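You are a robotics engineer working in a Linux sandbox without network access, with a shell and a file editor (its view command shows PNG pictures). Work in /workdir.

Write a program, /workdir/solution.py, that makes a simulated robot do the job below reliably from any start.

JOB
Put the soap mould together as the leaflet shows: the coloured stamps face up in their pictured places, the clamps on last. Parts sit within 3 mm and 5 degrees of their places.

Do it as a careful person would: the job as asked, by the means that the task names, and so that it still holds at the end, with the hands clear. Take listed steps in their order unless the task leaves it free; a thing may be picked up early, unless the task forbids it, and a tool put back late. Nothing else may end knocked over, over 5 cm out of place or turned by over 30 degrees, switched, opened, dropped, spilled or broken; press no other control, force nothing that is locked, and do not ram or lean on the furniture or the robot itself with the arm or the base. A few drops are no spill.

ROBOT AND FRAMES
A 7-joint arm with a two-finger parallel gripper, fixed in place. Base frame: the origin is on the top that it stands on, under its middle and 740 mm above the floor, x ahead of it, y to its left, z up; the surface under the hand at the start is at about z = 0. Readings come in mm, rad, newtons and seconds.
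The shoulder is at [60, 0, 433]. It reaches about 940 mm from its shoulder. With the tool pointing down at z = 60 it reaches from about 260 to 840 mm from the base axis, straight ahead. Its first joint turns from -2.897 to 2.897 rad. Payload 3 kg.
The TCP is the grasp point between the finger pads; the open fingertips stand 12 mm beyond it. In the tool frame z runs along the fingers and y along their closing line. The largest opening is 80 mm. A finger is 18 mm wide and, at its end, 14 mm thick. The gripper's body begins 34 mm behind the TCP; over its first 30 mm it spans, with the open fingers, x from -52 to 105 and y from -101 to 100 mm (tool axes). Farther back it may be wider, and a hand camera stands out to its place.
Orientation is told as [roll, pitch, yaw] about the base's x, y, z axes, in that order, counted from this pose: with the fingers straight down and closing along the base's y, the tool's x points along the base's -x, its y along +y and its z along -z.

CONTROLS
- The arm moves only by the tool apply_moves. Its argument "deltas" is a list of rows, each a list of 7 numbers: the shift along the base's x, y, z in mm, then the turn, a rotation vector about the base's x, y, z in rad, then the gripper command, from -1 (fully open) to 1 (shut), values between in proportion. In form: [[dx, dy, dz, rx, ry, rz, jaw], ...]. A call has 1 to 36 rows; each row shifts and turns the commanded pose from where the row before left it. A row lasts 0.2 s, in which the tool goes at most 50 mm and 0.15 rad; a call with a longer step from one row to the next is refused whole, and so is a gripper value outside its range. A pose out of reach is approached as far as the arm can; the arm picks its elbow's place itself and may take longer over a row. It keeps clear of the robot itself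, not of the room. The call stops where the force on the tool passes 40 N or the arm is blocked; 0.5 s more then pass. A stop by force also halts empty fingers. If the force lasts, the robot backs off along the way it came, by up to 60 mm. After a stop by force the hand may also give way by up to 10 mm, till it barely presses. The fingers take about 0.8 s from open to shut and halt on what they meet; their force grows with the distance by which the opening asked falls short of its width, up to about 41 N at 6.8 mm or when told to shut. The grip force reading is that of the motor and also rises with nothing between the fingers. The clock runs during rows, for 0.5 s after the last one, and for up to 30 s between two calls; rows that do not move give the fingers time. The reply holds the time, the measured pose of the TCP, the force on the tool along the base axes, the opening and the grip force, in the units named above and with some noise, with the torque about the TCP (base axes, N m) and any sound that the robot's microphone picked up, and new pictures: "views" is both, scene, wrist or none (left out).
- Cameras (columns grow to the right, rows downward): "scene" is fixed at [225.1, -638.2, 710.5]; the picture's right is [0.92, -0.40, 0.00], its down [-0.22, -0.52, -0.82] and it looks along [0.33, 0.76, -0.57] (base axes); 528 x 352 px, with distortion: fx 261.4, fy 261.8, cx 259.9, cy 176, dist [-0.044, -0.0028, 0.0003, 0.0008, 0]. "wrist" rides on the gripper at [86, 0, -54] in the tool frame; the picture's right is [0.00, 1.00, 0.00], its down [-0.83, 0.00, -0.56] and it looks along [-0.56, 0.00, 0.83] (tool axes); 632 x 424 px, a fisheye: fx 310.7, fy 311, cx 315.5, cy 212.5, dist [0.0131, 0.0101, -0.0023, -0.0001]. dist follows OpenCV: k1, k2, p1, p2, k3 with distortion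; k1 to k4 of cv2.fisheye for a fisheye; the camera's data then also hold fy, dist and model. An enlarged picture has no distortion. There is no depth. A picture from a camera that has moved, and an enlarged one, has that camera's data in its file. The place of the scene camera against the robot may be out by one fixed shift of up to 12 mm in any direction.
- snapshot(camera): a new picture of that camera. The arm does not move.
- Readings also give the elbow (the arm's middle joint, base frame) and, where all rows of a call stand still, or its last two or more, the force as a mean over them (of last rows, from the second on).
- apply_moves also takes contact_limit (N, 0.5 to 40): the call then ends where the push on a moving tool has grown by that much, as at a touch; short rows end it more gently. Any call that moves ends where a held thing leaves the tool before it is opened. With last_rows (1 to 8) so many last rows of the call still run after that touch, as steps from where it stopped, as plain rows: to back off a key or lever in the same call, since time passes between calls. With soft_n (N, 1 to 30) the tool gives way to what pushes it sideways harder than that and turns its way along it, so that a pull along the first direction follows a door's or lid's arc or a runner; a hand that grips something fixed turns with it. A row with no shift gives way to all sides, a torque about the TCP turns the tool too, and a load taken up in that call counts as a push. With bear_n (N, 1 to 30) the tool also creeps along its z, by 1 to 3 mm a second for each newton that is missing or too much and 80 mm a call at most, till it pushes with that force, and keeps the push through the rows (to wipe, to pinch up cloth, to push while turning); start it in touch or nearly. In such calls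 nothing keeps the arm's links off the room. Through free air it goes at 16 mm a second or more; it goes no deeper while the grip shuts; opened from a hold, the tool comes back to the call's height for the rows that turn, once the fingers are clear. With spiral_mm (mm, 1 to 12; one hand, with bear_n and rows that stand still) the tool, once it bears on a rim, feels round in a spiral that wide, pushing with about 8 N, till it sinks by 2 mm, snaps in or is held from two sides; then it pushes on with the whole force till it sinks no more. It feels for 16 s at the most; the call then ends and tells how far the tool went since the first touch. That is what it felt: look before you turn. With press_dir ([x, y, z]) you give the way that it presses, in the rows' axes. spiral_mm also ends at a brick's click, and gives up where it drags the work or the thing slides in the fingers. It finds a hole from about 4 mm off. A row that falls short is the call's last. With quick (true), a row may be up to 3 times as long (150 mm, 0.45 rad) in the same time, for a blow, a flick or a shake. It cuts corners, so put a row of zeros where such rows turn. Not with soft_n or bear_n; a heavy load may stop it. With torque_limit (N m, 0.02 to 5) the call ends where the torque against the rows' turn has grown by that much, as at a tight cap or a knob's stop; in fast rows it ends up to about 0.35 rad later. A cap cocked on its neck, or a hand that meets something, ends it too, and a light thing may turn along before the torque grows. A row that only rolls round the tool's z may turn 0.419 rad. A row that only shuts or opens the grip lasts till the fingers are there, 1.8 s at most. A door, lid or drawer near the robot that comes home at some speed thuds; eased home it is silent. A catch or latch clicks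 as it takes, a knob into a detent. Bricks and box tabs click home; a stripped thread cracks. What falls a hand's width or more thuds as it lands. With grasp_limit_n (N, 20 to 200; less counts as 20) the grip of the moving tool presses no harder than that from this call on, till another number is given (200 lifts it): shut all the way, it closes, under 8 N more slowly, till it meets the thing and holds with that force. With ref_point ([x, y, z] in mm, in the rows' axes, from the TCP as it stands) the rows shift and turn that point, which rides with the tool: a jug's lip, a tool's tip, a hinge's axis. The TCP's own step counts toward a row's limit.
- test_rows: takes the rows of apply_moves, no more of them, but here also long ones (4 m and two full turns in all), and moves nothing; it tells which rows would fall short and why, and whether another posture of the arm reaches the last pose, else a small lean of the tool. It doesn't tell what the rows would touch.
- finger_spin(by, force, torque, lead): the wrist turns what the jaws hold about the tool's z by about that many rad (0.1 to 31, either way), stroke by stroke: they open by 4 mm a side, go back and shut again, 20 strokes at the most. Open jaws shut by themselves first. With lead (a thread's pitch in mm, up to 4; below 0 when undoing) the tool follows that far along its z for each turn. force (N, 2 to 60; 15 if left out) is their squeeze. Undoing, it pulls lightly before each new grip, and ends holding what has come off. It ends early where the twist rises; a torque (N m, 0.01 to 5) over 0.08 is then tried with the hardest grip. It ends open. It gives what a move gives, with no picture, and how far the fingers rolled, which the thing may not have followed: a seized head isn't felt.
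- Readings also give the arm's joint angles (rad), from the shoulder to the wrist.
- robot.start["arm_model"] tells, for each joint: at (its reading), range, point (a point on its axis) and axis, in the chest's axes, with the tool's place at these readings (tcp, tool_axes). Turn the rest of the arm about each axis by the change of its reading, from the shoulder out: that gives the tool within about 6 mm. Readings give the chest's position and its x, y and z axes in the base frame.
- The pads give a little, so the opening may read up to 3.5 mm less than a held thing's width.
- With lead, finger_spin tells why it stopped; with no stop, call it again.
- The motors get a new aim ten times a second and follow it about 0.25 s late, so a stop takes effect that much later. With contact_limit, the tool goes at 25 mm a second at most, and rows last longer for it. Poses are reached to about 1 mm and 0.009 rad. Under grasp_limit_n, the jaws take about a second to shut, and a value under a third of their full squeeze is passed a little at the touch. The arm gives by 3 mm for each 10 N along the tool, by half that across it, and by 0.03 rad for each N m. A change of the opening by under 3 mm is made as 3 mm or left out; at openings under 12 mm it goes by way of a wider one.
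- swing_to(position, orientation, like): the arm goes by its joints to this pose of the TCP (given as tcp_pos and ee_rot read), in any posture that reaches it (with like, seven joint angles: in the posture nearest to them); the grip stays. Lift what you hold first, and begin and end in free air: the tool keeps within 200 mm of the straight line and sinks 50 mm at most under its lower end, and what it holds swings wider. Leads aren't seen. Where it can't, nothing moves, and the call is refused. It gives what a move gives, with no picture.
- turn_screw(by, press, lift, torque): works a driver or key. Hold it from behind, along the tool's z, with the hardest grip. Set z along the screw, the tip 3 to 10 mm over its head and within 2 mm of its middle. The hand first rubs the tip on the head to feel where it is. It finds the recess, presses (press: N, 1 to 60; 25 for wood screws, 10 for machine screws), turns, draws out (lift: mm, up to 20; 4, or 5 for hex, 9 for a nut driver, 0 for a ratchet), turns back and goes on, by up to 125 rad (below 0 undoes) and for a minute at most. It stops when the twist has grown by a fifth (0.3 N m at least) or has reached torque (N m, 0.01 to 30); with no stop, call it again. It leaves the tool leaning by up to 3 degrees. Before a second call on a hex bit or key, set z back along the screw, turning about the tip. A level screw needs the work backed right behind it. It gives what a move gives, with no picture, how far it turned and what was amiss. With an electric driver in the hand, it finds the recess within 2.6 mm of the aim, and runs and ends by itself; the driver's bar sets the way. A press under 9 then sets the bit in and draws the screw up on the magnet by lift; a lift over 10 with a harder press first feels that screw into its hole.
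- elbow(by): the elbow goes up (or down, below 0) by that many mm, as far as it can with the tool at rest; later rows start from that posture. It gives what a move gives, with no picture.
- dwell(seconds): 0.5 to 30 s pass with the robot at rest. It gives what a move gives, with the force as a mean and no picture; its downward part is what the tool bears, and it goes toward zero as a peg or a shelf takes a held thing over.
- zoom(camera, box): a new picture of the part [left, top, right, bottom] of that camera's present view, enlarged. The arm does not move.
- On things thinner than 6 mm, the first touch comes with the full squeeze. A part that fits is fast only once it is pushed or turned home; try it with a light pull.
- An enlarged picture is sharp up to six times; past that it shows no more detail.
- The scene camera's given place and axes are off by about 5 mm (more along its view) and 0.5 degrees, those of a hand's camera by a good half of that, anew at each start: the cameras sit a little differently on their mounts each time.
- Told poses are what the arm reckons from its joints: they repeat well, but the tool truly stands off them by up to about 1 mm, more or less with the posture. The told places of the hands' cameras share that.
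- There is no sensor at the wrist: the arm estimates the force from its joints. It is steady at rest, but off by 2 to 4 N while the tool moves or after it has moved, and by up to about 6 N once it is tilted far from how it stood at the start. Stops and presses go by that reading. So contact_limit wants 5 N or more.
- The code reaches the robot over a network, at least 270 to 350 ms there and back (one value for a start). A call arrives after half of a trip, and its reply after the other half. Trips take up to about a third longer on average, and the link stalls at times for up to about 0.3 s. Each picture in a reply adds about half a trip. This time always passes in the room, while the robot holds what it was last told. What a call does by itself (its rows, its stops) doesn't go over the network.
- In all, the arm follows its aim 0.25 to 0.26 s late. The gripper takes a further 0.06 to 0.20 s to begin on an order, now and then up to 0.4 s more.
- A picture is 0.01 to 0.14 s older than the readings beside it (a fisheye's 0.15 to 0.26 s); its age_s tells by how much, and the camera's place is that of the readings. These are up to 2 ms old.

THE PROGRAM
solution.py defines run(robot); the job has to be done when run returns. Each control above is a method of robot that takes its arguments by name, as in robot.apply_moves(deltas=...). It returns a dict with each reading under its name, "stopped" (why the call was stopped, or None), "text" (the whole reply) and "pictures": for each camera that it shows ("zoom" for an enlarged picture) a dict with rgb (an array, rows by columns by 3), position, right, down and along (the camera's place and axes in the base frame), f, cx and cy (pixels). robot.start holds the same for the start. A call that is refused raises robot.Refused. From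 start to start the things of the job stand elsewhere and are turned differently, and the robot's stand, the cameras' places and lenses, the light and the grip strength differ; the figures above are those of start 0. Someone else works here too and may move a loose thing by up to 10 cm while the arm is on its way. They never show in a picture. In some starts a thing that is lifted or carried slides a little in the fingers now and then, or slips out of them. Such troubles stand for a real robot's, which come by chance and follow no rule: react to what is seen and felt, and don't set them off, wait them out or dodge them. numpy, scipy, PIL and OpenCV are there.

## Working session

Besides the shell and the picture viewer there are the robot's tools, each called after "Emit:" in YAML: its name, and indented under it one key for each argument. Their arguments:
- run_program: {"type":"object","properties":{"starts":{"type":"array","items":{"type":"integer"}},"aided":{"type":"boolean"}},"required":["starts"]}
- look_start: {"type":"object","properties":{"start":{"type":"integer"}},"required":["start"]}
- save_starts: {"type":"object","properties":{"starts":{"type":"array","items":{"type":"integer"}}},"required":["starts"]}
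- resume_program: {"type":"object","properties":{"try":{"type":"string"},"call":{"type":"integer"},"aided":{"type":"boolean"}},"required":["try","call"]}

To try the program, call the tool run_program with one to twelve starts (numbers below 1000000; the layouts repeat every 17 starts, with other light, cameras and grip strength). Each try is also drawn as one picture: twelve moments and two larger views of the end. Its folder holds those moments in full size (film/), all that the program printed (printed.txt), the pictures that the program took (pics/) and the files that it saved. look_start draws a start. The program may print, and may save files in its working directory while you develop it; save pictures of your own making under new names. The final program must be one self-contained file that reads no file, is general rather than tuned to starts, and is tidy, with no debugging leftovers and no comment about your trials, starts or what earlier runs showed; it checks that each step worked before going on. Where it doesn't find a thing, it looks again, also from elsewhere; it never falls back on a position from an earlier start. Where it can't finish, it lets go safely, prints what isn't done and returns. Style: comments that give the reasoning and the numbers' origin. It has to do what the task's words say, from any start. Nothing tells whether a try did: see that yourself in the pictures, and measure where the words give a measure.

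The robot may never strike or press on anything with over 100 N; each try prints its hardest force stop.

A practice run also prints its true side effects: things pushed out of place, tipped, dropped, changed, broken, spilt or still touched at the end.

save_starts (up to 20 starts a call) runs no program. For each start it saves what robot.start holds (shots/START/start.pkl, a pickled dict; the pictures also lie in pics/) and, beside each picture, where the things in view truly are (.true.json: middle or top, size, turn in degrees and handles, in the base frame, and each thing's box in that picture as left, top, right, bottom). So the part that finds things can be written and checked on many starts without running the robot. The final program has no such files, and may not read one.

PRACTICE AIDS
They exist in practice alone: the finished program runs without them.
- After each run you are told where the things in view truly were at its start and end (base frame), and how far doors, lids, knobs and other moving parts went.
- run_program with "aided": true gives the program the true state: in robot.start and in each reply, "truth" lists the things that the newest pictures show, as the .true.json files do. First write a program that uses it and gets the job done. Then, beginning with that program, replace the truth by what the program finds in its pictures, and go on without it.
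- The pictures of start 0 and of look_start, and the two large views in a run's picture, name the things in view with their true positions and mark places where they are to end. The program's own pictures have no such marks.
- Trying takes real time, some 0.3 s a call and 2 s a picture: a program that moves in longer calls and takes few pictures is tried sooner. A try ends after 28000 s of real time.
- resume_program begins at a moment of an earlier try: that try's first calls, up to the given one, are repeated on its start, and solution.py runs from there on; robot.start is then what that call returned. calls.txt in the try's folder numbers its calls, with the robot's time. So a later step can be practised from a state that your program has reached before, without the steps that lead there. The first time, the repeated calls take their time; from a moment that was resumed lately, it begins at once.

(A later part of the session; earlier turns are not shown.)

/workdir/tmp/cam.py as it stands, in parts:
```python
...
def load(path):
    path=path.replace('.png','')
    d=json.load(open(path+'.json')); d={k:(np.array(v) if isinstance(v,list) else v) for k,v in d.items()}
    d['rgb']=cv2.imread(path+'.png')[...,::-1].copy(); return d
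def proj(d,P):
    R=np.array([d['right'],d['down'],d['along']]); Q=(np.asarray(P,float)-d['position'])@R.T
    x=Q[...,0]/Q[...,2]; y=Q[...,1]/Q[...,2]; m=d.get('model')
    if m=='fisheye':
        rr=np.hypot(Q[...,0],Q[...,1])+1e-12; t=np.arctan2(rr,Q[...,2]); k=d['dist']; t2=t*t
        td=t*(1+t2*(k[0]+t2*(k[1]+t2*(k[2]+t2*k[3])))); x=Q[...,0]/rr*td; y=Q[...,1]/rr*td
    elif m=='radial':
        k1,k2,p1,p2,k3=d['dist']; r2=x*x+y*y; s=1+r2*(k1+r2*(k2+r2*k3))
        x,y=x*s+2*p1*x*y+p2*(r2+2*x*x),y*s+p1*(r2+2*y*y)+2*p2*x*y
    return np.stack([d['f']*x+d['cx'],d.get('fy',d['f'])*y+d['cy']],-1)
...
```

View /workdir/tmp/a.png

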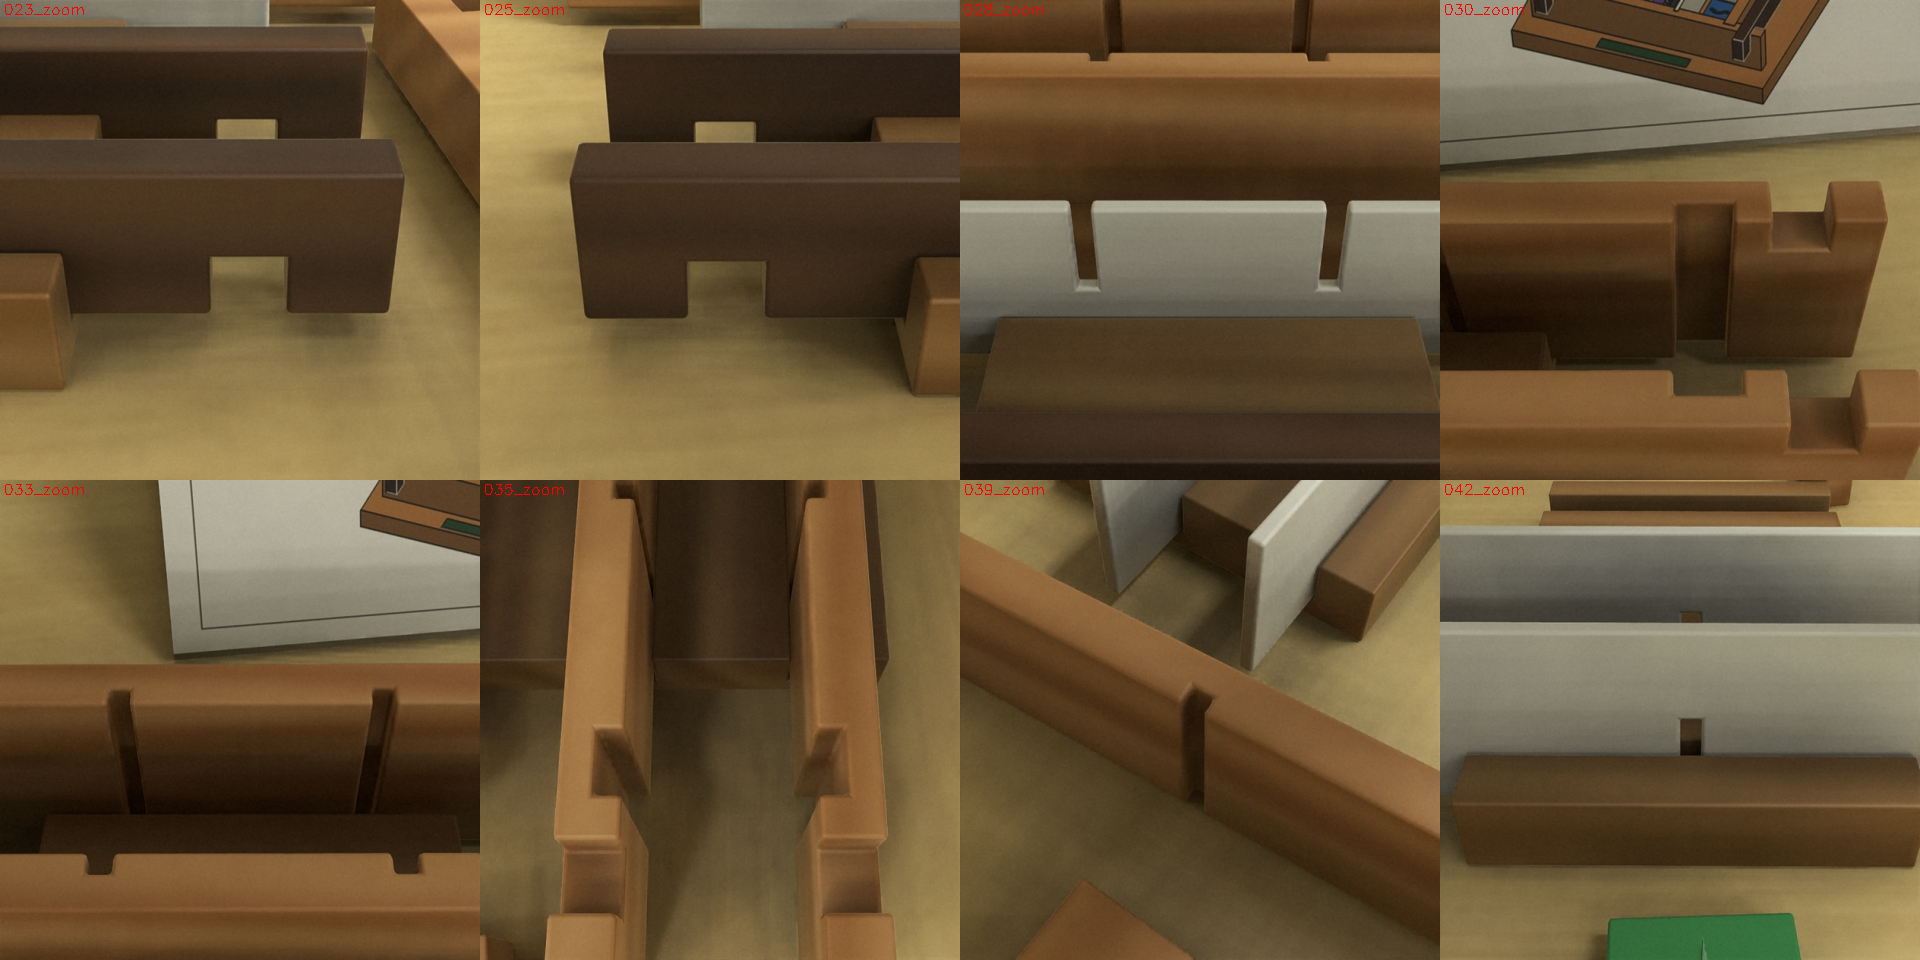

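```bash
mkdir -p /workdir/src; cd /workdir; cat > src/00_head.py <<'E'
"""Assembles the soap mould of the leaflet.

Everything is found with the hand camera: box models of the parts are fitted
to the edges in its pictures.  Lengths are in mm, angles in rad, and a pose is
a 4x4 matrix in the robot's base frame unless its name says otherwise.
"""
import itertools
import math

import cv2
import numpy as np
from scipy.spatial.transform import Rotation

DEG = math.pi / 180


E
cat > src/10_geometry.py <<'E'
# ---------------------------------------------------------------- geometry

def pose(position=(0, 0, 0), rotation=None):
    result = np.eye(4)
    result[:3, 3] = position
    if rotation is not None:
        result[:3, :3] = rotation
    return result


def turn(axis, angle):
    """Rotation about the x (0), y (1) or z (2) axis."""
    i, j = (axis + 1) % 3, (axis + 2) % 3
    result = np.eye(3)
    result[i, i] = result[j, j] = math.cos(angle)
    result[j, i] = math.sin(angle)
    result[i, j] = -result[j, i]
    return result


def from_rotvec(vector):
    return cv2.Rodrigues(np.asarray(vector, float))[0]


def to_rotvec(rotation):
    return Rotation.from_matrix(rotation).as_rotvec()


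def inverse(frame):
    return pose(-frame[:3, :3].T @ frame[:3, 3], frame[:3, :3].T)


def apply(frame, points):
    return np.asarray(points, float) @ frame[:3, :3].T + frame[:3, 3]


def shifted(frame, offset):
    return pose(frame[:3, 3] + offset, frame[:3, :3])


def nudged(frame, twist):
    """The frame after a shift and a turn given in its own axes."""
    return frame @ pose(twist[:3], from_rotvec(twist[3:]))


def twist_between(start, end):
    step = inverse(start) @ end
    return np.r_[step[:3, 3], to_rotvec(step[:3, :3])]


def yaw_of(frame):
    return math.atan2(frame[1, 0], frame[0, 0])


def wrap(angle):
    return (angle + math.pi) % (2 * math.pi) - math.pi


def unit(vectors):
    return vectors / (np.linalg.norm(vectors, axis=-1, keepdims=True) + 1e-12)


class Boxes:
    """A set of oriented boxes: centres, axes (as columns) and half sizes."""

    def __init__(self, centre=(), axes=(), half=()):
        self.centre = np.asarray(centre, float).reshape(-1, 3)
        self.axes = np.asarray(axes, float).reshape(-1, 3, 3)
        self.half = np.asarray(half, float).reshape(-1, 3)

    @staticmethod
    def spanning(*ranges):
        """Upright boxes, each given as (x0, x1, y0, y1, z0, z1)."""
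        ranges = np.array(ranges, float).reshape(-1, 3, 2)
        return Boxes(ranges.mean(2), [np.eye(3)] * len(ranges),
                     abs(ranges[..., 1] - ranges[..., 0]) / 2)

    def __add__(self, other):
        return Boxes(np.r_[self.centre, other.centre], np.r_[self.axes, other.axes],
                     np.r_[self.half, other.half])

    def __len__(self):
        return len(self.centre)

    def __getitem__(self, chosen):
        return Boxes(self.centre[chosen], self.axes[chosen], self.half[chosen])

    def at(self, frame):
        return Boxes(apply(frame, self.centre), frame[:3, :3] @ self.axes, self.half)

    def grown(self, margin):
        return Boxes(self.centre, self.axes, self.half + margin)

    def hide(self, eye, points, slack=1.0):
        """Which of the points lie behind a box, as seen from the eye."""
        hidden = np.zeros(len(points), bool)
        rays = points - eye
        reach = np.linalg.norm(rays, axis=1)
        rays = rays / reach[:, None]
        for centre, axes, half in zip(self.centre, self.axes, self.half):
            to_box = centre - eye
            near = np.flatnonzero((to_box @ to_box - (rays @ to_box) ** 2 < half @ half) & ~hidden)
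            if len(near):
                rate = 1 / (rays[near] @ axes + 1e-12)
                middle, spread = (to_box @ axes) * rate, half * abs(rate)
                enter, leave = (middle - spread).max(1), (middle + spread).min(1)
                hidden[near] = (enter < leave) & (leave > 0) & (enter < reach[near] - slack)
        return hidden

    def gap(self, other, far=60.0):
        """Least distance to the other boxes, by separating axes; below 0 where they overlap."""
        offset = other.centre[None] - self.centre[:, None]
        ours = np.linalg.norm(self.half, axis=1)[:, None]
        outside = abs(np.einsum('ijk,jkl->ijl', offset, other.axes)) - other.half
        i, j = np.nonzero(np.linalg.norm(np.maximum(outside, 0), axis=2) < ours + far)
        if not len(i):
            return far
        a, b = self.axes[i].transpose(0, 2, 1), other.axes[j].transpose(0, 2, 1)
        crossed = np.cross(a[:, :, None], b[:, None]).reshape(-1, 9, 3)
        length = np.linalg.norm(crossed, axis=2, keepdims=True)
        crossed = np.where(length > 1e-3, crossed / np.maximum(length, 1e-3), a[:, :1])
        trial = np.concatenate([a, b, crossed], 1)
        apart = (abs(trial @ offset[i, j][..., None]) - abs(trial @ self.axes[i]) @ self.half[i][..., None]
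                 - abs(trial @ other.axes[j]) @ other.half[j][..., None])
        return min(far, apart.max(1).min())


class Shape:
    """A block with rectangular cuts, centred on its own frame.

    It is divided into cells along all cutting planes; the edges, the solid
    boxes and a scatter of surface points all follow from those cells.
    """

    def __init__(self, size, cuts=(), rounding=0.0, marks=()):
        self.size = np.array(size, float)
        self.rounding = rounding
        self.hull = Boxes([0, 0, 0], np.eye(3), self.size / 2)
        cuts = np.array(cuts, float).reshape(-1, 3, 2)
        planes = [np.unique(np.clip(np.r_[cuts[:, k].ravel(), -999, 999], -half, half).round(3))
                  for k, half in enumerate(self.size / 2)]
        middles = np.stack(np.meshgrid(*[(p[1:] + p[:-1]) / 2 for p in planes], indexing='ij'), -1)
        solid = np.ones(middles.shape[:3], bool)
        for cut in cuts:
            solid &= ~((middles > cut[:, 0]) & (middles < cut[:, 1])).all(-1)
        self._find_edges(planes, solid, marks)
        self._merge_cells(planes, solid)
        self._scatter_points(cuts)

    def _find_edges(self, planes, solid, marks):
        """An edge runs wherever one or three of the four cells round a grid line are solid."""
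        padded, edges = np.pad(solid, 1), []
        for k in range(3):
            u, v = (k + 1) % 3, (k + 2) % 3
            cells = padded.transpose(u, v, k)
            for i, j in np.ndindex(len(planes[u]), len(planes[v])):
                rounds = [tuple(cells[i:i + 2, j:j + 2, n + 1].ravel()) for n in range(len(planes[k]) - 1)]
                first = 0
                for four, run in itertools.groupby(rounds):
                    last = first + len(list(run))
                    if sum(four) in (1, 3):
                        convex = sum(four) == 1
                        odd = four.index(convex)
                        edge = np.zeros((5, 3))
                        edge[:2, u], edge[:2, v] = planes[u][i], planes[v][j]
                        edge[:2, k] = planes[k][[first, last]]
                        edge[4] = 1 if convex else -1
                        edge[2, u], edge[3, v] = edge[4, 0] * (1 - 2 * np.array(divmod(odd, 2)))
                        edges.append(edge)
                    first = last
        # Marks are printed lines on the top face.
        edges += [[a, b, (0, 0, 1), (0, 0, 1), (0, 0, 0)] for a, b in marks]
        edges = np.array(edges, float)
        self.edge_ends, self.edge_faces, self.edge_sense = edges[:, :2], edges[:, 2:4], edges[:, 4, 0]

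    def _merge_cells(self, planes, solid):
        left, ranges = solid.copy(), []
        while left.any():
            low = np.argwhere(left)[0]
            high = low + 1
            for k in range(3):
                while high[k] < solid.shape[k]:
                    wider = high + np.eye(3, dtype=int)[k]
                    if not solid[tuple(map(slice, low, wider))].all():
                        break
                    high = wider
            left[tuple(map(slice, low, high))] = False
            ranges.append([planes[k][[low[k], high[k]]] for k in range(3)])
        self.boxes = Boxes.spanning(*ranges)

    def _scatter_points(self, cuts):
        points, normals = [], []
        pitch = max(4.0, math.sqrt(np.prod(np.sort(self.size)[1:]) / 150))
        for k, sign in itertools.product(range(3), (-1, 1)):
            counts = np.maximum(1, (self.size / pitch).round().astype(int))
            lines = [((np.arange(n) + .5) / n - .5) * s for n, s in zip(counts, self.size)]
            lines[k] = [sign * self.size[k] / 2]
            face = np.array(list(itertools.product(*lines)))
            for cut in cuts:
                face = face[~((face > cut[:, 0] - 1) & (face < cut[:, 1] + 1)).all(1)]
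            points.append(face)
            normals.append(np.tile(sign * np.eye(3)[k], (len(face), 1)))
        self.points, self.normals = np.concatenate(points), np.concatenate(normals)


E
cat > src/15_parts.py <<'E'
# ---------------------------------------------------------------- the parts
# Sizes were measured in enlarged pictures.  A part's x runs along its length
# (a stamp's y does), its z is up when it sits in the mould.

THROUGH = (-999, 999)
PLAY = 0.6                 # every groove is this much wider than its part, on each side
MOULD_Y = 4.5              # the mould's middle lies behind the base's, away from the label
COLUMN, ROW = 56.0, 38.0   # pockets stand at x = 0 and +-COLUMN, y = +-ROW
SIDE_Y, END_X, CLAMP_X = 80.0, 88.0, 110.0
POCKET_DEPTH, GROOVE_DEPTH, NOTCH_DEPTH = 3.0, 8.0, 10.0


def slot(middle, width):
    return middle - width / 2 - PLAY, middle + width / 2 + PLAY


def rectangle(x0, x1, y0, y1, z):
    corners = [(x0, y0, z), (x1, y0, z), (x1, y1, z), (x0, y1, z)]
    return list(zip(corners, corners[1:] + corners[:1]))


def rest_shape(length, pitch, widths):
    """A slotted rest: its slots run along x, and parts stand 6 mm above the table in them."""
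    middles = (np.arange(len(widths)) - (len(widths) - 1) / 2) * pitch
    return Shape((100, length, 20), [THROUGH + slot(y, w) + (-4, 99) for y, w in zip(middles, widths)], 0.8)


LABEL = (-50, 50, -104.5, -91.5)
SHAPES = {
    'base': Shape((280, 217, 24),
                  [slot(x, 36) + slot(MOULD_Y + y, 56) + (12 - POCKET_DEPTH, 99)
                   for x in (-COLUMN, 0, COLUMN) for y in (-ROW, ROW)]
                  + [slot(0, 254) + slot(MOULD_Y + y, 12) + (12 - GROOVE_DEPTH, 99) for y in (-SIDE_Y, SIDE_Y)],
                  0.0, rectangle(*LABEL, 12)),
    'stamp': Shape((36, 56, 11), (), 0.5),
    # The grooves of sides and ends are in the +y face, which looks into the mould.
    'side': Shape((254, 12, 54),
                  [slot(s * END_X, 12) + (1 - PLAY, 99) + THROUGH for s in (-1, 1)]
                  + [slot(s * COLUMN / 2, 4) + (2 - PLAY, 99) + THROUGH for s in (-1, 1)]
                  + [slot(s * CLAMP_X, 12) + THROUGH + (27 - NOTCH_DEPTH, 99) for s in (-1, 1)], 0.8),
    'end': Shape((158, 12, 46), [slot(0, 4) + (2 - PLAY, 99) + THROUGH], 0.8),
    'long divider': Shape((172, 4, 46), [slot(s * COLUMN / 2, 4) + THROUGH + (0, 99) for s in (-1, 1)], 0.8),
    'short divider': Shape((156, 4, 46), [slot(0, 4) + THROUGH + (-99, 0)], 0.8),
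    'clamp': Shape((208, 12, 28), [slot(s * SIDE_Y, 12) + THROUGH + (-99, NOTCH_DEPTH - 14) for s in (-1, 1)], 0.8),
    'long rest': rest_shape(228, 48, (12, 12, 4, 12, 12)),
    'short rest': rest_shape(162, 42, (4, 4, 12, 12)),
}


class Thing:
    """Something in the room whose pose is known or supposed."""

    def __init__(self, kind, frame, colour=None):
        self.kind, self.pose, self.colour = kind, frame, colour
        self.shape = SHAPES[kind]

    @property
    def name(self):
        return f'{self.colour} {self.kind}' if self.colour else self.kind

    @property
    def boxes(self):
        return self.shape.boxes.at(self.pose)

    @property
    def hull(self):
        return self.shape.hull.at(self.pose)


def boxes_of(things):
    return sum((thing.boxes for thing in things), Boxes())


# ---------------------------------------------------------------- the hand
# Outline in the tool frame (z along the fingers), from the data sheet and
# from enlarged scene pictures of the hand.

CAMERA_BOX = Boxes([93, 0, -66], turn(1, -34.2 * DEG), [14.5, 15, 14.5])
HAND_BODY = (Boxes.spanning((-21, 21, -101, 101, -48, -34), (-32, 32, -104, 104, -128, -48),
                            (-55, -29, -19, 19, -86, -46), (-46, 46, -94, 46, -200, -113))
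             + Boxes([56, 0, -83], turn(1, -23 * DEG), [28, 8, 7]))


def finger_boxes(opening):
    """Pads (18 x 15 mm) and the outward cranks above them."""
    y = opening / 2
    return Boxes.spanning(*[(-x, x, s * (y + y0), s * (y + y1), z0, z1) for s in (-1, 1)
                            for x, y0, y1, z0, z1 in ((9, 0, 15, -7, 12), (9.5, 6, 21, -16, -7),
                                                      (10.5, 10, 27, -34, -16))])


E
cat > src/20_vision.py <<'E'
# ---------------------------------------------------------------- pictures

class Camera:
    """How a camera truly sits against its told place, in its own axes."""

    def __init__(self):
        self.offset = np.eye(4)


class View:
    """One picture, with the means to project into it."""

    def __init__(self, picture, camera, screen=None):
        self.camera, self.lens, self.rgb = camera, picture, picture['rgb']
        self.screen = screen or Boxes()          # parts of the robot that stand in the picture
        left, _, right = np.linalg.svd(np.array([picture[k] for k in ('right', 'down', 'along')], float).T)
        self.told = pose(picture['position'], left @ right)
        self.error = np.eye(4)                   # what the arm's reckoning is off by, for this picture
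        # Logarithms make an edge in shade as strong as one in the light.
        self.log = np.log(cv2.GaussianBlur(self.rgb.astype(np.float32), (0, 0), 0.7) + 20)

    @property
    def frame(self):
        return self.told @ self.error @ self.camera.offset

    @property
    def eye(self):
        return self.frame[:3, 3]

    def project(self, points):
        """Pixel positions; points outside the lens's field get positions outside the picture."""
        local = apply(inverse(self.frame), points)
        x, y, z = local[..., 0], local[..., 1], local[..., 2]
        model, k = self.lens.get('model'), self.lens.get('dist')
        side = np.hypot(x, y) + 1e-9
        if model == 'fisheye':
            angle = np.arctan2(side, z)
            square = np.minimum(angle, 1.3) ** 2
            scale = angle * (1 + square * (k[0] + square * (k[1] + square * (k[2] + square * k[3])))) / side
            scale = np.where(angle < 1.1, scale, 10 / side)     # the picture's corners are black
            x, y = x * scale, y * scale
        else:
            z = np.maximum(z, side / 3)
            x, y = x / z, y / z
            if model == 'radial':
                square = np.minimum(x * x + y * y, 2.5)
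                scale = 1 + square * (k[0] + square * (k[1] + square * k[4]))
                x, y = (x * scale + 2 * k[2] * x * y + k[3] * (square + 2 * x * x),
                        y * scale + 2 * k[3] * x * y + k[2] * (square + 2 * y * y))
        return np.stack([self.lens['f'] * x + self.lens['cx'],
                         self.lens.get('fy', self.lens['f']) * y + self.lens['cy']], -1)

    def holds(self, pixels, margin=2):
        height, width = self.rgb.shape[:2]
        return ((pixels > margin) & (pixels < np.array([width, height]) - 1 - margin)).all(-1)

    def shows(self, points, blockers):
        seen = self.holds(self.project(points))
        seen[seen] = ~(blockers + self.screen).hide(self.eye, points[seen])
        return seen


def sample(image, pixels):
    """Bilinear values of an image at an array of pixel positions."""
    flat = pixels.reshape(-1, 2).astype(np.float32)
    count = len(flat)
    rows = np.zeros((count // 1024 + 1, 1024, 2), np.float32)      # remap takes no very long rows
    rows.reshape(-1, 2)[:count] = flat
    values = cv2.remap(image, rows, None, cv2.INTER_LINEAR, borderMode=cv2.BORDER_REPLICATE)
    return values.reshape((-1,) + image.shape[2:])[:count].reshape(pixels.shape[:-1] + image.shape[2:])


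# ---------------------------------------------------------------- fitting models to edges

EDGE_STEP = 0.5        # px between the samples of a profile across an edge
EDGE_FLOOR = 0.012     # log contrast per px that grain and wood figure reach by themselves


class EdgeProbe:
    """Contrast profiles across the edges that one view should show of one thing."""

    def __init__(self, thing, view, blockers, reach, spacing=9):
        self.thing, self.view = thing, view
        self.count = 0
        points, along, edge = self._choose_points(blockers, spacing)
        if not len(points):
            return
        self.count, self.points, self.edge = len(points), points, edge
        world = apply(thing.pose, points)
        self.pixels = view.project(world)
        slopes = np.stack([view.project(world + .1 * axis) - self.pixels for axis in np.eye(3)], -1) / .1
        tangent = unit((slopes @ (along @ thing.pose[:3, :3].T)[..., None])[..., 0])
        self.normal = tangent[:, ::-1] * [1, -1]
        self.slope = (self.normal[:, None] @ slopes)[:, 0]           # px across the edge per mm
        self.scale = np.linalg.norm(self.slope, axis=1)
        span = math.ceil(min(60, max(3, reach * np.median(self.scale) + 1.5)) / EDGE_STEP)
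        self.offsets = np.arange(-span, span + 1) * EDGE_STEP
        across = np.arange(-span - 2, span + 3) * EDGE_STEP
        grid = (self.pixels[:, None, None] + across[:, None, None] * self.normal[:, None, None]
                + np.linspace(-.4, .4, 5)[:, None] * spacing * tangent[:, None, None])
        profile = sample(view.log, grid).mean(2)
        change = (profile[:, 4:] - profile[:, :-4]) / (4 * EDGE_STEP)
        # Wood on wood often differs in hue alone, so hue counts double.
        grey = change.mean(2, keepdims=True)
        self.contrast = np.sqrt(grey[..., 0] ** 2 + 4 * ((change - grey) ** 2).mean(2))
        # The points of one edge share their errors, so a long edge counts as a few only.
        self.share = 1 / np.sqrt(np.maximum(1, np.bincount(edge)[edge] / 3))

    def _choose_points(self, blockers, spacing):
        shape, frame, view = self.thing.shape, self.thing.pose, self.view
        eye = apply(inverse(frame), view.eye)
        start, end = shape.edge_ends[:, 0], shape.edge_ends[:, 1]
        length = np.linalg.norm(end - start, axis=1)
        direction = (end - start) / length[:, None]
        nearest = start + direction * np.clip(((eye - start) * direction).sum(1), 0, length)[:, None]
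        step = np.maximum(np.linalg.norm(nearest - eye, axis=1), 40) * spacing / view.lens['f']
        counts = np.maximum(1, ((length - 2 * shape.rounding) / step).astype(int))
        edge = np.repeat(np.arange(len(counts)), counts)
        part = (np.arange(len(edge)) - (np.cumsum(counts) - counts)[edge] + .5) / counts[edge]
        points = start[edge] + (end - start)[edge] * part[:, None]
        along, faces, sense = direction[edge], shape.edge_faces[edge], shape.edge_sense[edge]
        to_eye = unit(eye - points)
        facing = (faces @ to_eye[..., None])[..., 0]
        sideways = np.linalg.norm(np.cross(to_eye, along), axis=1)
        pixel_length = length[edge] * sideways * view.lens['f'] / np.linalg.norm(eye - points, axis=1)
        keep = (np.where(sense > 0, facing.max(1) > .05, facing.min(1) > .15)
                & (sideways > .25) & (pixel_length > .8 * spacing))
        # A rounded edge shows where the sight line grazes it, or else along its crown.
        crown = unit(faces.sum(1))
        graze = unit(np.cross(to_eye, along))
        graze *= np.sign((graze * crown).sum(1))[:, None]
        outward = np.where((facing.min(1) < .05)[:, None], graze, crown)
        clear = points + .4 * crown
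        points = points + shape.rounding * (sense > 0)[:, None] * (outward - faces.sum(1))
        keep[keep] = view.holds(view.project(apply(frame, points[keep])), 5)
        keep[keep] = view.shows(apply(frame, clear[keep]), blockers + self.thing.boxes)
        return points[keep], along[keep], edge[keep]

    def jacobian(self, frame, world):
        """Pixels across each edge per twist of a frame that carries the points."""
        slope = self.slope @ frame[:3, :3]
        return np.c_[slope, np.cross(apply(inverse(frame), world), slope)]

    def peaks(self, count=4):
        """Offsets and strengths (0 to 1) of the clearest steps in each profile."""
        before, middle, after = self.contrast[:, :-2], self.contrast[:, 1:-1], self.contrast[:, 2:]
        height = np.where((middle >= before) & (middle > after) & (middle > EDGE_FLOOR), middle, 0)
        best = np.argsort(-height, axis=1)[:, :count]
        fraction = (before - after) / (2 * np.minimum(before - 2 * middle + after, -1e-9))
        offset = self.offsets[1:-1][best] + EDGE_STEP * np.take_along_axis(fraction, best, 1).clip(-1, 1)
        height = np.take_along_axis(height, best, 1)
        # Sharpening rings a strong edge with weak ones; they count for little.
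        return offset, height / (height + 2 * EDGE_FLOOR) * np.sqrt(height / (height[:, :1] + 1e-9))


class Unknown:
    """A pose that a fit may change, and how far (one sigma for each twist axis) it may be off."""

    def __init__(self, owner, field, sigma):
        self.owner, self.field, self.sigma = owner, field, np.maximum(sigma, 1e-6)
        self.prior = self.value

    @property
    def value(self):
        return getattr(self.owner, self.field)

    def move(self, twist):
        setattr(self.owner, self.field, nudged(self.value, twist))


def fit(things, views, unknowns, others=(), reaches=(4, 1.5, .8)):
    """Moves the unknowns till the things' edges lie on those in the views.

    reaches: how far (mm) to search for the edges, round by round.  Returns the last probes.
    """
    index = {id(unknown.owner): 6 * n for n, unknown in enumerate(unknowns)}
    stiffness = np.concatenate([unknown.sigma for unknown in unknowns]) ** -2.0
    probes = []
    for reach in reaches:
        probes = []
        for thing in things:
            blockers = boxes_of(t for t in (*things, *others) if t is not thing)
            probes += [EdgeProbe(thing, view, blockers, reach) for view in views]
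        probes = [probe for probe in probes if probe.count]
        if not probes:
            break
        rows = []
        for probe in probes:
            world, view = apply(probe.thing.pose, probe.points), probe.view
            block = np.zeros((probe.count, len(stiffness)))
            for owner, frame, sign in ((probe.thing, probe.thing.pose, 1), (view.camera, view.frame, -1),
                                       (view, view.told @ view.error, -1)):
                if id(owner) in index:
                    block[:, index[id(owner)]:index[id(owner)] + 6] = sign * probe.jacobian(frame, world)
            rows.append(block)
        jacobian = np.concatenate(rows)
        offset, strength = (np.concatenate(part) for part in zip(*(probe.peaks() for probe in probes)))
        scale = np.concatenate([probe.scale for probe in probes])
        share = np.concatenate([probe.share for probe in probes])
        noise = np.hypot(.35, .12 * scale)             # px: the picture's and the model's own error
        drift = np.concatenate([twist_between(unknown.prior, unknown.value) for unknown in unknowns])
        twist = np.zeros(len(stiffness))
        # The gate narrows step by step, so that each point settles on the step that agrees with the rest.
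        for gate in np.geomspace(reach / 2, reach / 12, 10):
            width = np.hypot(gate * scale, noise)[:, None]
            miss = offset - (jacobian @ twist)[:, None]
            belief = strength * np.exp(-.5 * (miss / width) ** 2)
            best = belief.argmax(1)[:, None]
            weight = np.take_along_axis(belief, best, 1)[:, 0] * share / noise ** 2
            target = np.take_along_axis(offset, best, 1)[:, 0]
            twist = np.linalg.solve(jacobian.T @ (weight[:, None] * jacobian) + np.diag(stiffness),
                                    jacobian.T @ (weight * target) - stiffness * drift)
        for n, unknown in enumerate(unknowns):
            unknown.move(twist[6 * n:6 * n + 6])
        miss = offset - (jacobian @ twist)[:, None]
        agreed = (strength * (abs(miss) < 2.5 * noise[:, None])).max(1)
        best = (strength * np.exp(-.5 * (miss / (2 * noise[:, None])) ** 2)).argmax(1)[:, None]
        bounds = np.cumsum([probe.count for probe in probes])[:-1]
        for probe, part, left in zip(probes, np.split(agreed, bounds),
                                     np.split(np.take_along_axis(miss, best, 1)[:, 0], bounds)):
            probe.agreed, probe.miss = part, left
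    return probes


E
cat > build.sh <<'E'
#!/bin/sh
# concatenates the sources; an optional argument replaces the job module (for experiments)
cd /workdir
if [ -n "$1" ]; then cat $(ls src/*.py | grep -v 90_) "$1" > solution.py; else cat src/*.py > solution.py; fi
E
chmod +x build.sh
cat > tmp/dev.py <<'E'
import glob,json,sys,time,pickle,os
exec(compile(''.join(open(f).read() for f in sorted(glob.glob('/workdir/src/*.py'))),'/workdir/tmp/all.py','exec'))
open('/workdir/tmp/all.py','w').write(''.join(open(f).read() for f in sorted(glob.glob('/workdir/src/*.py'))))
np.set_printoptions(precision=2,suppress=True,linewidth=170)
def loadpic(path):
    path=path.replace('.png','')
    d=json.load(open(path+'.json')); d={k:(np.array(v) if isinstance(v,list) else v) for k,v in d.items()}
    d['rgb']=cv2.imread(path+'.png')[...,::-1].copy(); return d
def draw(view,probes,k=1):
    im=cv2.resize(view.rgb,None,fx=k,fy=k,interpolation=cv2.INTER_CUBIC)
    for p in probes:
        if p.view is view:
            for q,a in zip(view.project(apply(p.thing.pose,p.points)),p.agreed):
                cv2.circle(im,tuple(int(round(((x+.5)*k-.5)*8)) for x in q),8,(0,255,0) if a>.25 else (255,0,0),-1,cv2.LINE_AA,3)
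    return im
def savemont(ims,cols,path='/workdir/tmp/a.png'):
    H=max(a.shape[0] for a in ims); W=max(a.shape[1] for a in ims)
    ims=[cv2.copyMakeBorder(a,0,H-a.shape[0],0,W-a.shape[1],0) for a in ims]
    while len(ims)%cols: ims.append(ims[0]*0)
    cv2.imwrite(path,np.vstack([np.hstack(ims[i:i+cols]) for i in range(0,len(ims),cols)])[...,::-1])
def show(T): return f'{T[:3,3]} rpy {np.degrees(Rotation.from_matrix(T[:3,:3]).as_euler("xyz"))}'
E
cat > tmp/t1.py <<'E'
exec(open('/workdir/tmp/dev.py').read())
CT=pose([86,0,-54],np.array([[0,1,0],[-.8272,0,-.5619],[-.5619,0,.8272]]).T)
cam=Camera()
def mk(f):
    v=View(loadpic(f),cam); v.screen=(finger_boxes(80).grown(2)+HAND_BODY).at(v.told@inverse(CT)); return v
P='runs/008_start2/pics/'
fs=sorted(glob.glob(P+'*.png'))[2:16]
views=[mk(f) for f in fs]
base=Thing('base',pose([449,46,12],turn(2,-135*DEG)))
t=time.time()
for v in views:
    b=Thing('base',base.pose.copy())
    pr=fit([b],[v],[Unknown(b,'pose',np.array([5,5,5,.01,.01,.03]))],reaches=(6,3,1.5,.8))
    print(v.lens.get('model'),show(b.pose),np.mean(pr[0].agreed>.25).round(2),pr[0].count)
print(time.time()-t)
for sel in (views[0::2],views[1::2]):
  for se in (0,1):
    cam.offset=np.eye(4); base.pose=pose([449,46,12],turn(2,-135*DEG))
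    for v in views: v.error=np.eye(4)
    U=[Unknown(base,'pose',np.array([5,5,2,.002,.002,.03])),Unknown(cam,'offset',np.array([3,3,4,.006,.006,.006]))]
    if se: U+=[Unknown(v,'error',np.array([.3,.3,.3,.001,.001,.001])) for v in sel]
    pr=fit([base],sel,U,reaches=(6,3,1.5,.8,.8))
    print(show(base.pose),'cam',show(cam.offset),[np.mean(p.agreed>.25).round(2) for p in pr],np.median(abs(np.concatenate([p.miss/p.scale for p in pr]))))
    if se: print(np.array([twist_between(np.eye(4),v.error)*[1,1,1,57,57,57] for v in sel]))
savemont([draw(v,pr) for v in sel[:3]],3)
pickle.dump((cam.offset,base.pose),open('tmp/cal8.pkl','wb'))
E
python3 tmp/t1.py
```

```text
fisheye [447.59  46.02  13.47] rpy [   0.44   -0.09 -135.29] 0.81 425
None [448.37  46.09  13.12] rpy [   0.08   -0.18 -135.4 ] 0.77 837
fisheye [447.05  46.61  13.35] rpy [   0.03   -0.12 -135.48] 0.71 568
None [447.76  46.59  13.66] rpy [  -0.04   -0.08 -135.47] 0.77 1011
fisheye [447.02  46.63  13.07] rpy [   0.25   -0.15 -135.34] 0.81 476
None [447.54  46.17  13.03] rpy [  -0.05   -0.19 -135.39] 0.75 847
fisheye [448.41  46.44  12.79] rpy [   0.38    0.05 -135.54] 0.81 536
None [448.64  46.93  13.07] rpy [   0.26    0.04 -135.48] 0.75 934
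fisheye [449.14  47.33  13.01] rpy [   0.49    0.16 -135.47] 0.8 514
None [448.78  47.67  13.23] rpy [   0.15    0.13 -135.41] 0.73 970
fisheye [448.42  48.1   12.77] rpy [   0.31    0.32 -135.46] 0.8 470
None [447.8   48.17  12.89] rpy [   0.21    0.25 -135.41] 0.74 861
fisheye [448.3   47.    13.18] rpy [   0.12   -0.11 -135.43] 0.82 650
None [448.49  47.09  13.97] rpy [   0.37   -0.13 -135.39] 0.94 415
0.5927493572235107
[447.91  47.17  11.29] rpy [   0.16    0.08 -134.8 ] cam [-1.72 -1.19  1.45] rpy [-0.01  0.53 -0.47] [np.float64(0.84), np.float64(0.71), np.float64(0.78), np.float64(0.77), np.float64(0.81), np.float64(0.8), np.float64(0.82)] 0.3126058007775621
[447.86  47.34  11.97] rpy [   0.15    0.08 -135.23] cam [-0.61 -0.92  0.79] rpy [ 0.01  0.3  -0.09] [np.float64(0.81), np.float64(0.71), np.float64(0.79), np.float64(0.8), np.float64(0.8), np.float64(0.79), np.float64(0.83)] 0.281432075133583
[[ 0.09 -0.03  0.27  0.03 -0.    0.04]
 [ 0.1  -0.02  0.11 -0.02  0.02  0.02]
 [ 0.01 -0.02  0.03  0.03 -0.02  0.02]
 [ 0.09  0.16 -0.14 -0.01  0.02 -0.04]
 [ 0.06 -0.05 -0.12  0.    0.03 -0.  ]
 [-0.09  0.06 -0.19 -0.02 -0.   -0.02]
 [-0.27 -0.11  0.05 -0.01 -0.03 -0.01]]
[447.92  47.08  11.85] rpy [   0.05    0.05 -135.2 ] cam [-1.22 -1.2   0.86] rpy [ 0.02  0.31 -0.12] [np.float64(0.77), np.float64(0.77), np.float64(0.76), np.float64(0.75), np.float64(0.72), np.float64(0.75), np.float64(0.85)] 0.18390015125284712
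[447.83  47.22  12.27] rpy [   0.03    0.03 -135.14] cam [-1.08 -0.92  0.59] rpy [ 0.06  0.29 -0.17] [np.float64(0.76), np.float64(0.76), np.float64(0.75), np.float64(0.76), np.float64(0.72), np.float64(0.74), np.float64(0.94)] 0.15342559077801907
[[-0.03 -0.07 -0.06  0.01 -0.   -0.01]
 [ 0.09 -0.25  0.09 -0.05  0.01 -0.  ]
 [-0.11  0.07 -0.2   0.03 -0.01  0.02]
 [ 0.07  0.24 -0.17  0.02  0.02 -0.02]
 [ 0.22  0.03 -0.06 -0.    0.    0.  ]
 [-0.12 -0.05 -0.28 -0.04  0.01 -0.  ]
 [-0.12  0.02  0.69  0.04 -0.02  0.02]]
```

View /workdir/tmp/a.png

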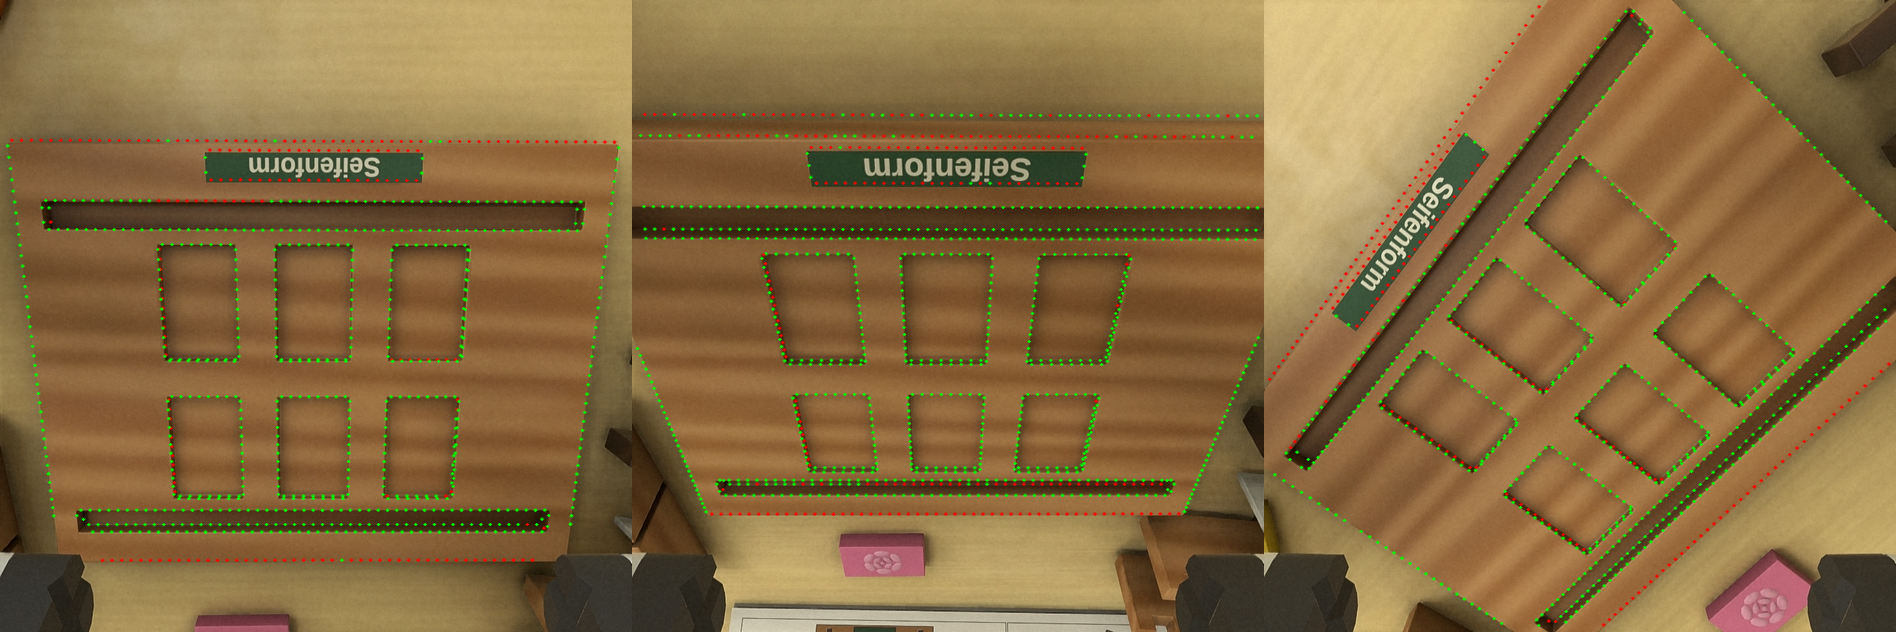

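```bash
cd /workdir; cat >> tmp/dev.py <<'E'
CT=pose([86,0,-54],np.array([[0,1,0],[-.8272,0,-.5619],[-.5619,0,.8272]]).T)
def mkview(f,cam,w=80):
    v=View(loadpic(f),cam); v.screen=(finger_boxes(w).grown(2)+HAND_BODY).at(v.told@inverse(CT)); return v
def dims(things,views,U,others=(),reach=1.8,pix=False):
    "joint linear solve for plane offsets (symmetric in x)"
    probes=[]
    for t in things:
        bl=boxes_of(o for o in (*things,*others) if o is not t)
        probes+=[p for p in (EdgeProbe(t,v,bl,reach) for v in views) if p.count]
    idx={id(u.owner):6*n for n,u in enumerate(U)}; N=6*len(U); keys={}; ent=[]; r0=0; rows=[]
    for p in probes:
        w=apply(p.thing.pose,p.points); b=np.zeros((p.count,N)); v=p.view
        for o,f,s in((p.thing,p.thing.pose,1),(v.camera,v.frame,-1),(v,v.told@v.error,-1)):
            if id(o) in idx: b[:,idx[id(o)]:idx[id(o)]+6]=s*p.jacobian(f,w)
        rows.append(b); sl=p.slope@p.thing.pose[:3,:3]; E=p.thing.shape.edge_ends[p.edge]
        for i in range(p.count):
            for k in range(3):
                if E[i,0,k]==E[i,1,k]:
                    c=E[i,0,k]; sg=np.sign(c) if k==0 else 1
                    ent.append((r0+i,keys.setdefault((p.thing.kind,'xyz'[k],round(c*sg,2)),len(keys)),sl[i,k]*sg))
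            if pix and v.lens.get('model'):
                for k in range(2): ent.append((r0+i,keys.setdefault(('pix','uv'[k],0),len(keys)),p.normal[i,k]))
        r0+=p.count
    J=np.zeros((r0,N+len(keys))); J[:,:N]=np.concatenate(rows)
    for r,c,v in ent: J[r,N+c]+=v
    off,st=(np.concatenate(x) for x in zip(*(p.peaks() for p in probes)))
    sc=np.concatenate([p.scale for p in probes]); sh=np.concatenate([p.share for p in probes]); nz=np.hypot(.35,.12*sc)
    K=np.r_[np.concatenate([u.sigma for u in U])**-2.,np.ones(len(keys))*2]; x=np.zeros(J.shape[1])
    dr=np.r_[np.concatenate([twist_between(u.prior,u.value) for u in U]),np.zeros(len(keys))]
    for g in np.geomspace(reach/1.5,.15,15):
        bel=st*np.exp(-.5*((off-(J@x)[:,None])/np.hypot(g*sc,nz)[:,None])**2); b=bel.argmax(1)[:,None]
        w=np.take_along_axis(bel,b,1)[:,0]*sh/nz**2; tg=np.take_along_axis(off,b,1)[:,0]
        x=np.linalg.solve(J.T@(w[:,None]*J)+np.diag(K),J.T@(w*tg)-K*dr)
    last=None
    for k in sorted(keys):
        if k[:2]!=last: print('\n',*k[:2],end=': '); last=k[:2]
        print(f'{k[2]}>{k[2]+x[N+keys[k]]:.2f}',end=' ')
    print()
    return x[:N].reshape(-1,6)
E
cat > tmp/t2.py <<'E'
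exec(open('/workdir/tmp/dev.py').read())
cam=Camera()
P='runs/008_start2/pics/'
fs=sorted(glob.glob(P+'*.png'))[2:]
views=[mkview(f,cam) for f in fs]
for sel,pix in ((views[1:14:2],0),(views[:14],1)):
    base=Thing('base',pose([449,46,12],turn(2,-135*DEG))); cam.offset=np.eye(4)
    U=[Unknown(base,'pose',np.array([5,5,1,.001,.001,.03])),Unknown(cam,'offset',np.array([3,3,4,.006,.006,.006]))]
    pr=fit([base],sel,U,reaches=(6,3,1.5,.8,.8))
    x=dims([base],sel,U,pix=pix); 
    for u,t in zip(U,x): u.move(t)
    print(show(base.pose),'cam',show(cam.offset))
    if not pix: keep=cam.offset.copy()
cam.offset=keep
T=lambda k,c,y: Thing(k,pose(np.array(c)+[-.8,.8,0],turn(2,y*DEG)))
th=[T('clamp',[648,232,20],-144),T('clamp',[676,193,20],-144),T('long divider',[705,155,29],-144),T('side',[733,116,33],-144),T('side',[762,78,33],36),T('long rest',[705,155,10],-144),
 T('short divider',[329,-237,29],-135),T('short divider',[359,-267,29],-135),T('end',[398,-154,23],-41),T('short rest',[373,-281,10],-135)]
sel=views[15::2]+[mkview(f,cam) for f in sorted(glob.glob('runs/004_start2/pics/*zoom.png'))[-6:]]
U=[Unknown(t,'pose',np.array([2,2,.3,.003,.003,.02])) for t in th]+[Unknown(v,'error',np.array([.3,.3,.3,.001,.001,.001])) for v in sel]
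pr=fit(th,sel,U,others=[base],reaches=(3,2,1.5,.8))
for t in th: print(t.kind,show(t.pose))
dims(th,sel,U,others=[base],reach=2)
savemont([draw(sel[i],pr) for i in (0,3,5,10,12,13)],3)
E
python3 tmp/t2.py
```

```text
 base x: 18.6>18.62 37.4>37.45 50.0>50.07 74.6>74.64 127.6>127.53 140.0>139.98 
 base y: -108.5>-107.74 -104.5>-103.85 -91.5>-90.93 -82.1>-82.18 -68.9>-69.41 -62.1>-62.37 -4.9>-5.31 13.9>13.56 71.1>70.68 77.9>77.79 91.1>90.59 108.5>109.14 
 base z: -12.0>-10.89 4.0>3.40 9.0>10.57 12.0>10.61 
[448.18  46.83  13.36] rpy [   0.     -0.   -135.07] cam [-1.31 -1.06  0.81] rpy [ 0.05  0.33 -0.24]

 base x: 18.6>18.63 37.4>37.39 50.0>50.02 74.6>74.61 127.6>127.37 140.0>139.86 
 base y: -108.5>-107.63 -104.5>-103.73 -91.5>-90.89 -82.1>-82.30 -68.9>-69.34 -62.1>-62.32 -4.9>-5.27 13.9>13.55 71.1>70.64 77.9>77.72 91.1>90.48 108.5>109.06 
 base z: -12.0>-10.82 4.0>3.49 9.0>10.51 12.0>10.53 
 pix u: 0>-0.49 
 pix v: 0>-0.44 
[448.17  46.85  13.41] rpy [   0.02    0.   -134.96] cam [-1.49 -1.03  1.08] rpy [ 0.06  0.37 -0.34]
clamp [647.98 232.26  20.08] rpy [   0.01    0.05 -143.56]
clamp [676.67 193.52  19.69] rpy [   0.5    -0.01 -143.52]
long divider [704.91 154.97  29.28] rpy [  -0.     -0.   -143.59]
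side [733.69 116.52  33.26] rpy [   0.14   -0.1  -143.7 ]
side [762.02  77.74  32.88] rpy [-0.31  0.1  36.32]
long rest [704.98 154.93  10.15] rpy [   0.07    0.13 -143.62]
short divider [ 328.62 -237.05   29.13] rpy [   0.09   -0.1  -135.07]
short divider [ 358.28 -266.89   29.08] rpy [   0.13   -0.02 -135.04]
end [ 397.97 -154.46   22.92] rpy [ -0.16  -0.06 -40.74]
short rest [ 373.31 -281.53   10.16] rpy [   0.1     0.   -135.02]

 clamp x: 73.4>73.56 86.6>86.50 104.0>103.91 
 clamp y: -6.0>-5.96 6.0>6.15 
 clamp z: -14.0>-13.78 -4.0>-1.82 14.0>13.57 
 end x: 2.6>2.34 79.0>78.95 
 end y: -6.0>-6.24 1.4>1.72 6.0>5.88 
 end z: -23.0>-22.66 23.0>22.74 
 long divider x: 25.4>25.59 30.6>30.41 86.0>86.01 
 long divider y: -2.0>-2.08 2.0>2.21 
 long divider z: -23.0>-22.76 0.0>-0.49 23.0>23.06 
 long rest x: 50.0>50.03 
 long rest y: -114.0>-113.91 -102.6>-102.77 -89.4>-89.38 -54.6>-54.65 -41.4>-41.75 -2.6>-2.41 2.6>2.35 41.4>41.81 54.6>54.51 89.4>89.64 114.0>114.09 
 long rest z: -10.0>-10.04 -4.0>-4.77 10.0>10.12 
 short divider x: 2.6>2.33 78.0>77.94 
 short divider y: -2.0>-2.13 2.0>2.28 
 short divider z: -23.0>-22.72 0.0>0.71 23.0>22.88 
 short rest x: 50.0>49.97 
 short rest y: -81.0>-81.16 -65.6>-65.20 -60.4>-60.68 -23.6>-23.38 -18.4>-18.39 14.4>14.57 27.6>27.29 56.4>57.05 69.6>69.02 81.0>81.10 
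 short rest z: -10.0>-9.70 -4.0>-3.43 10.0>9.79 
 side x: 25.4>25.62 30.6>30.36 81.4>81.68 94.6>94.41 103.4>102.57 116.6>115.47 127.0>126.78 
 side y: -6.0>-6.31 0.4>0.51 1.4>1.65 6.0>5.94 
 side z: -27.0>-26.50 17.0>16.69 27.0>26.89 
```

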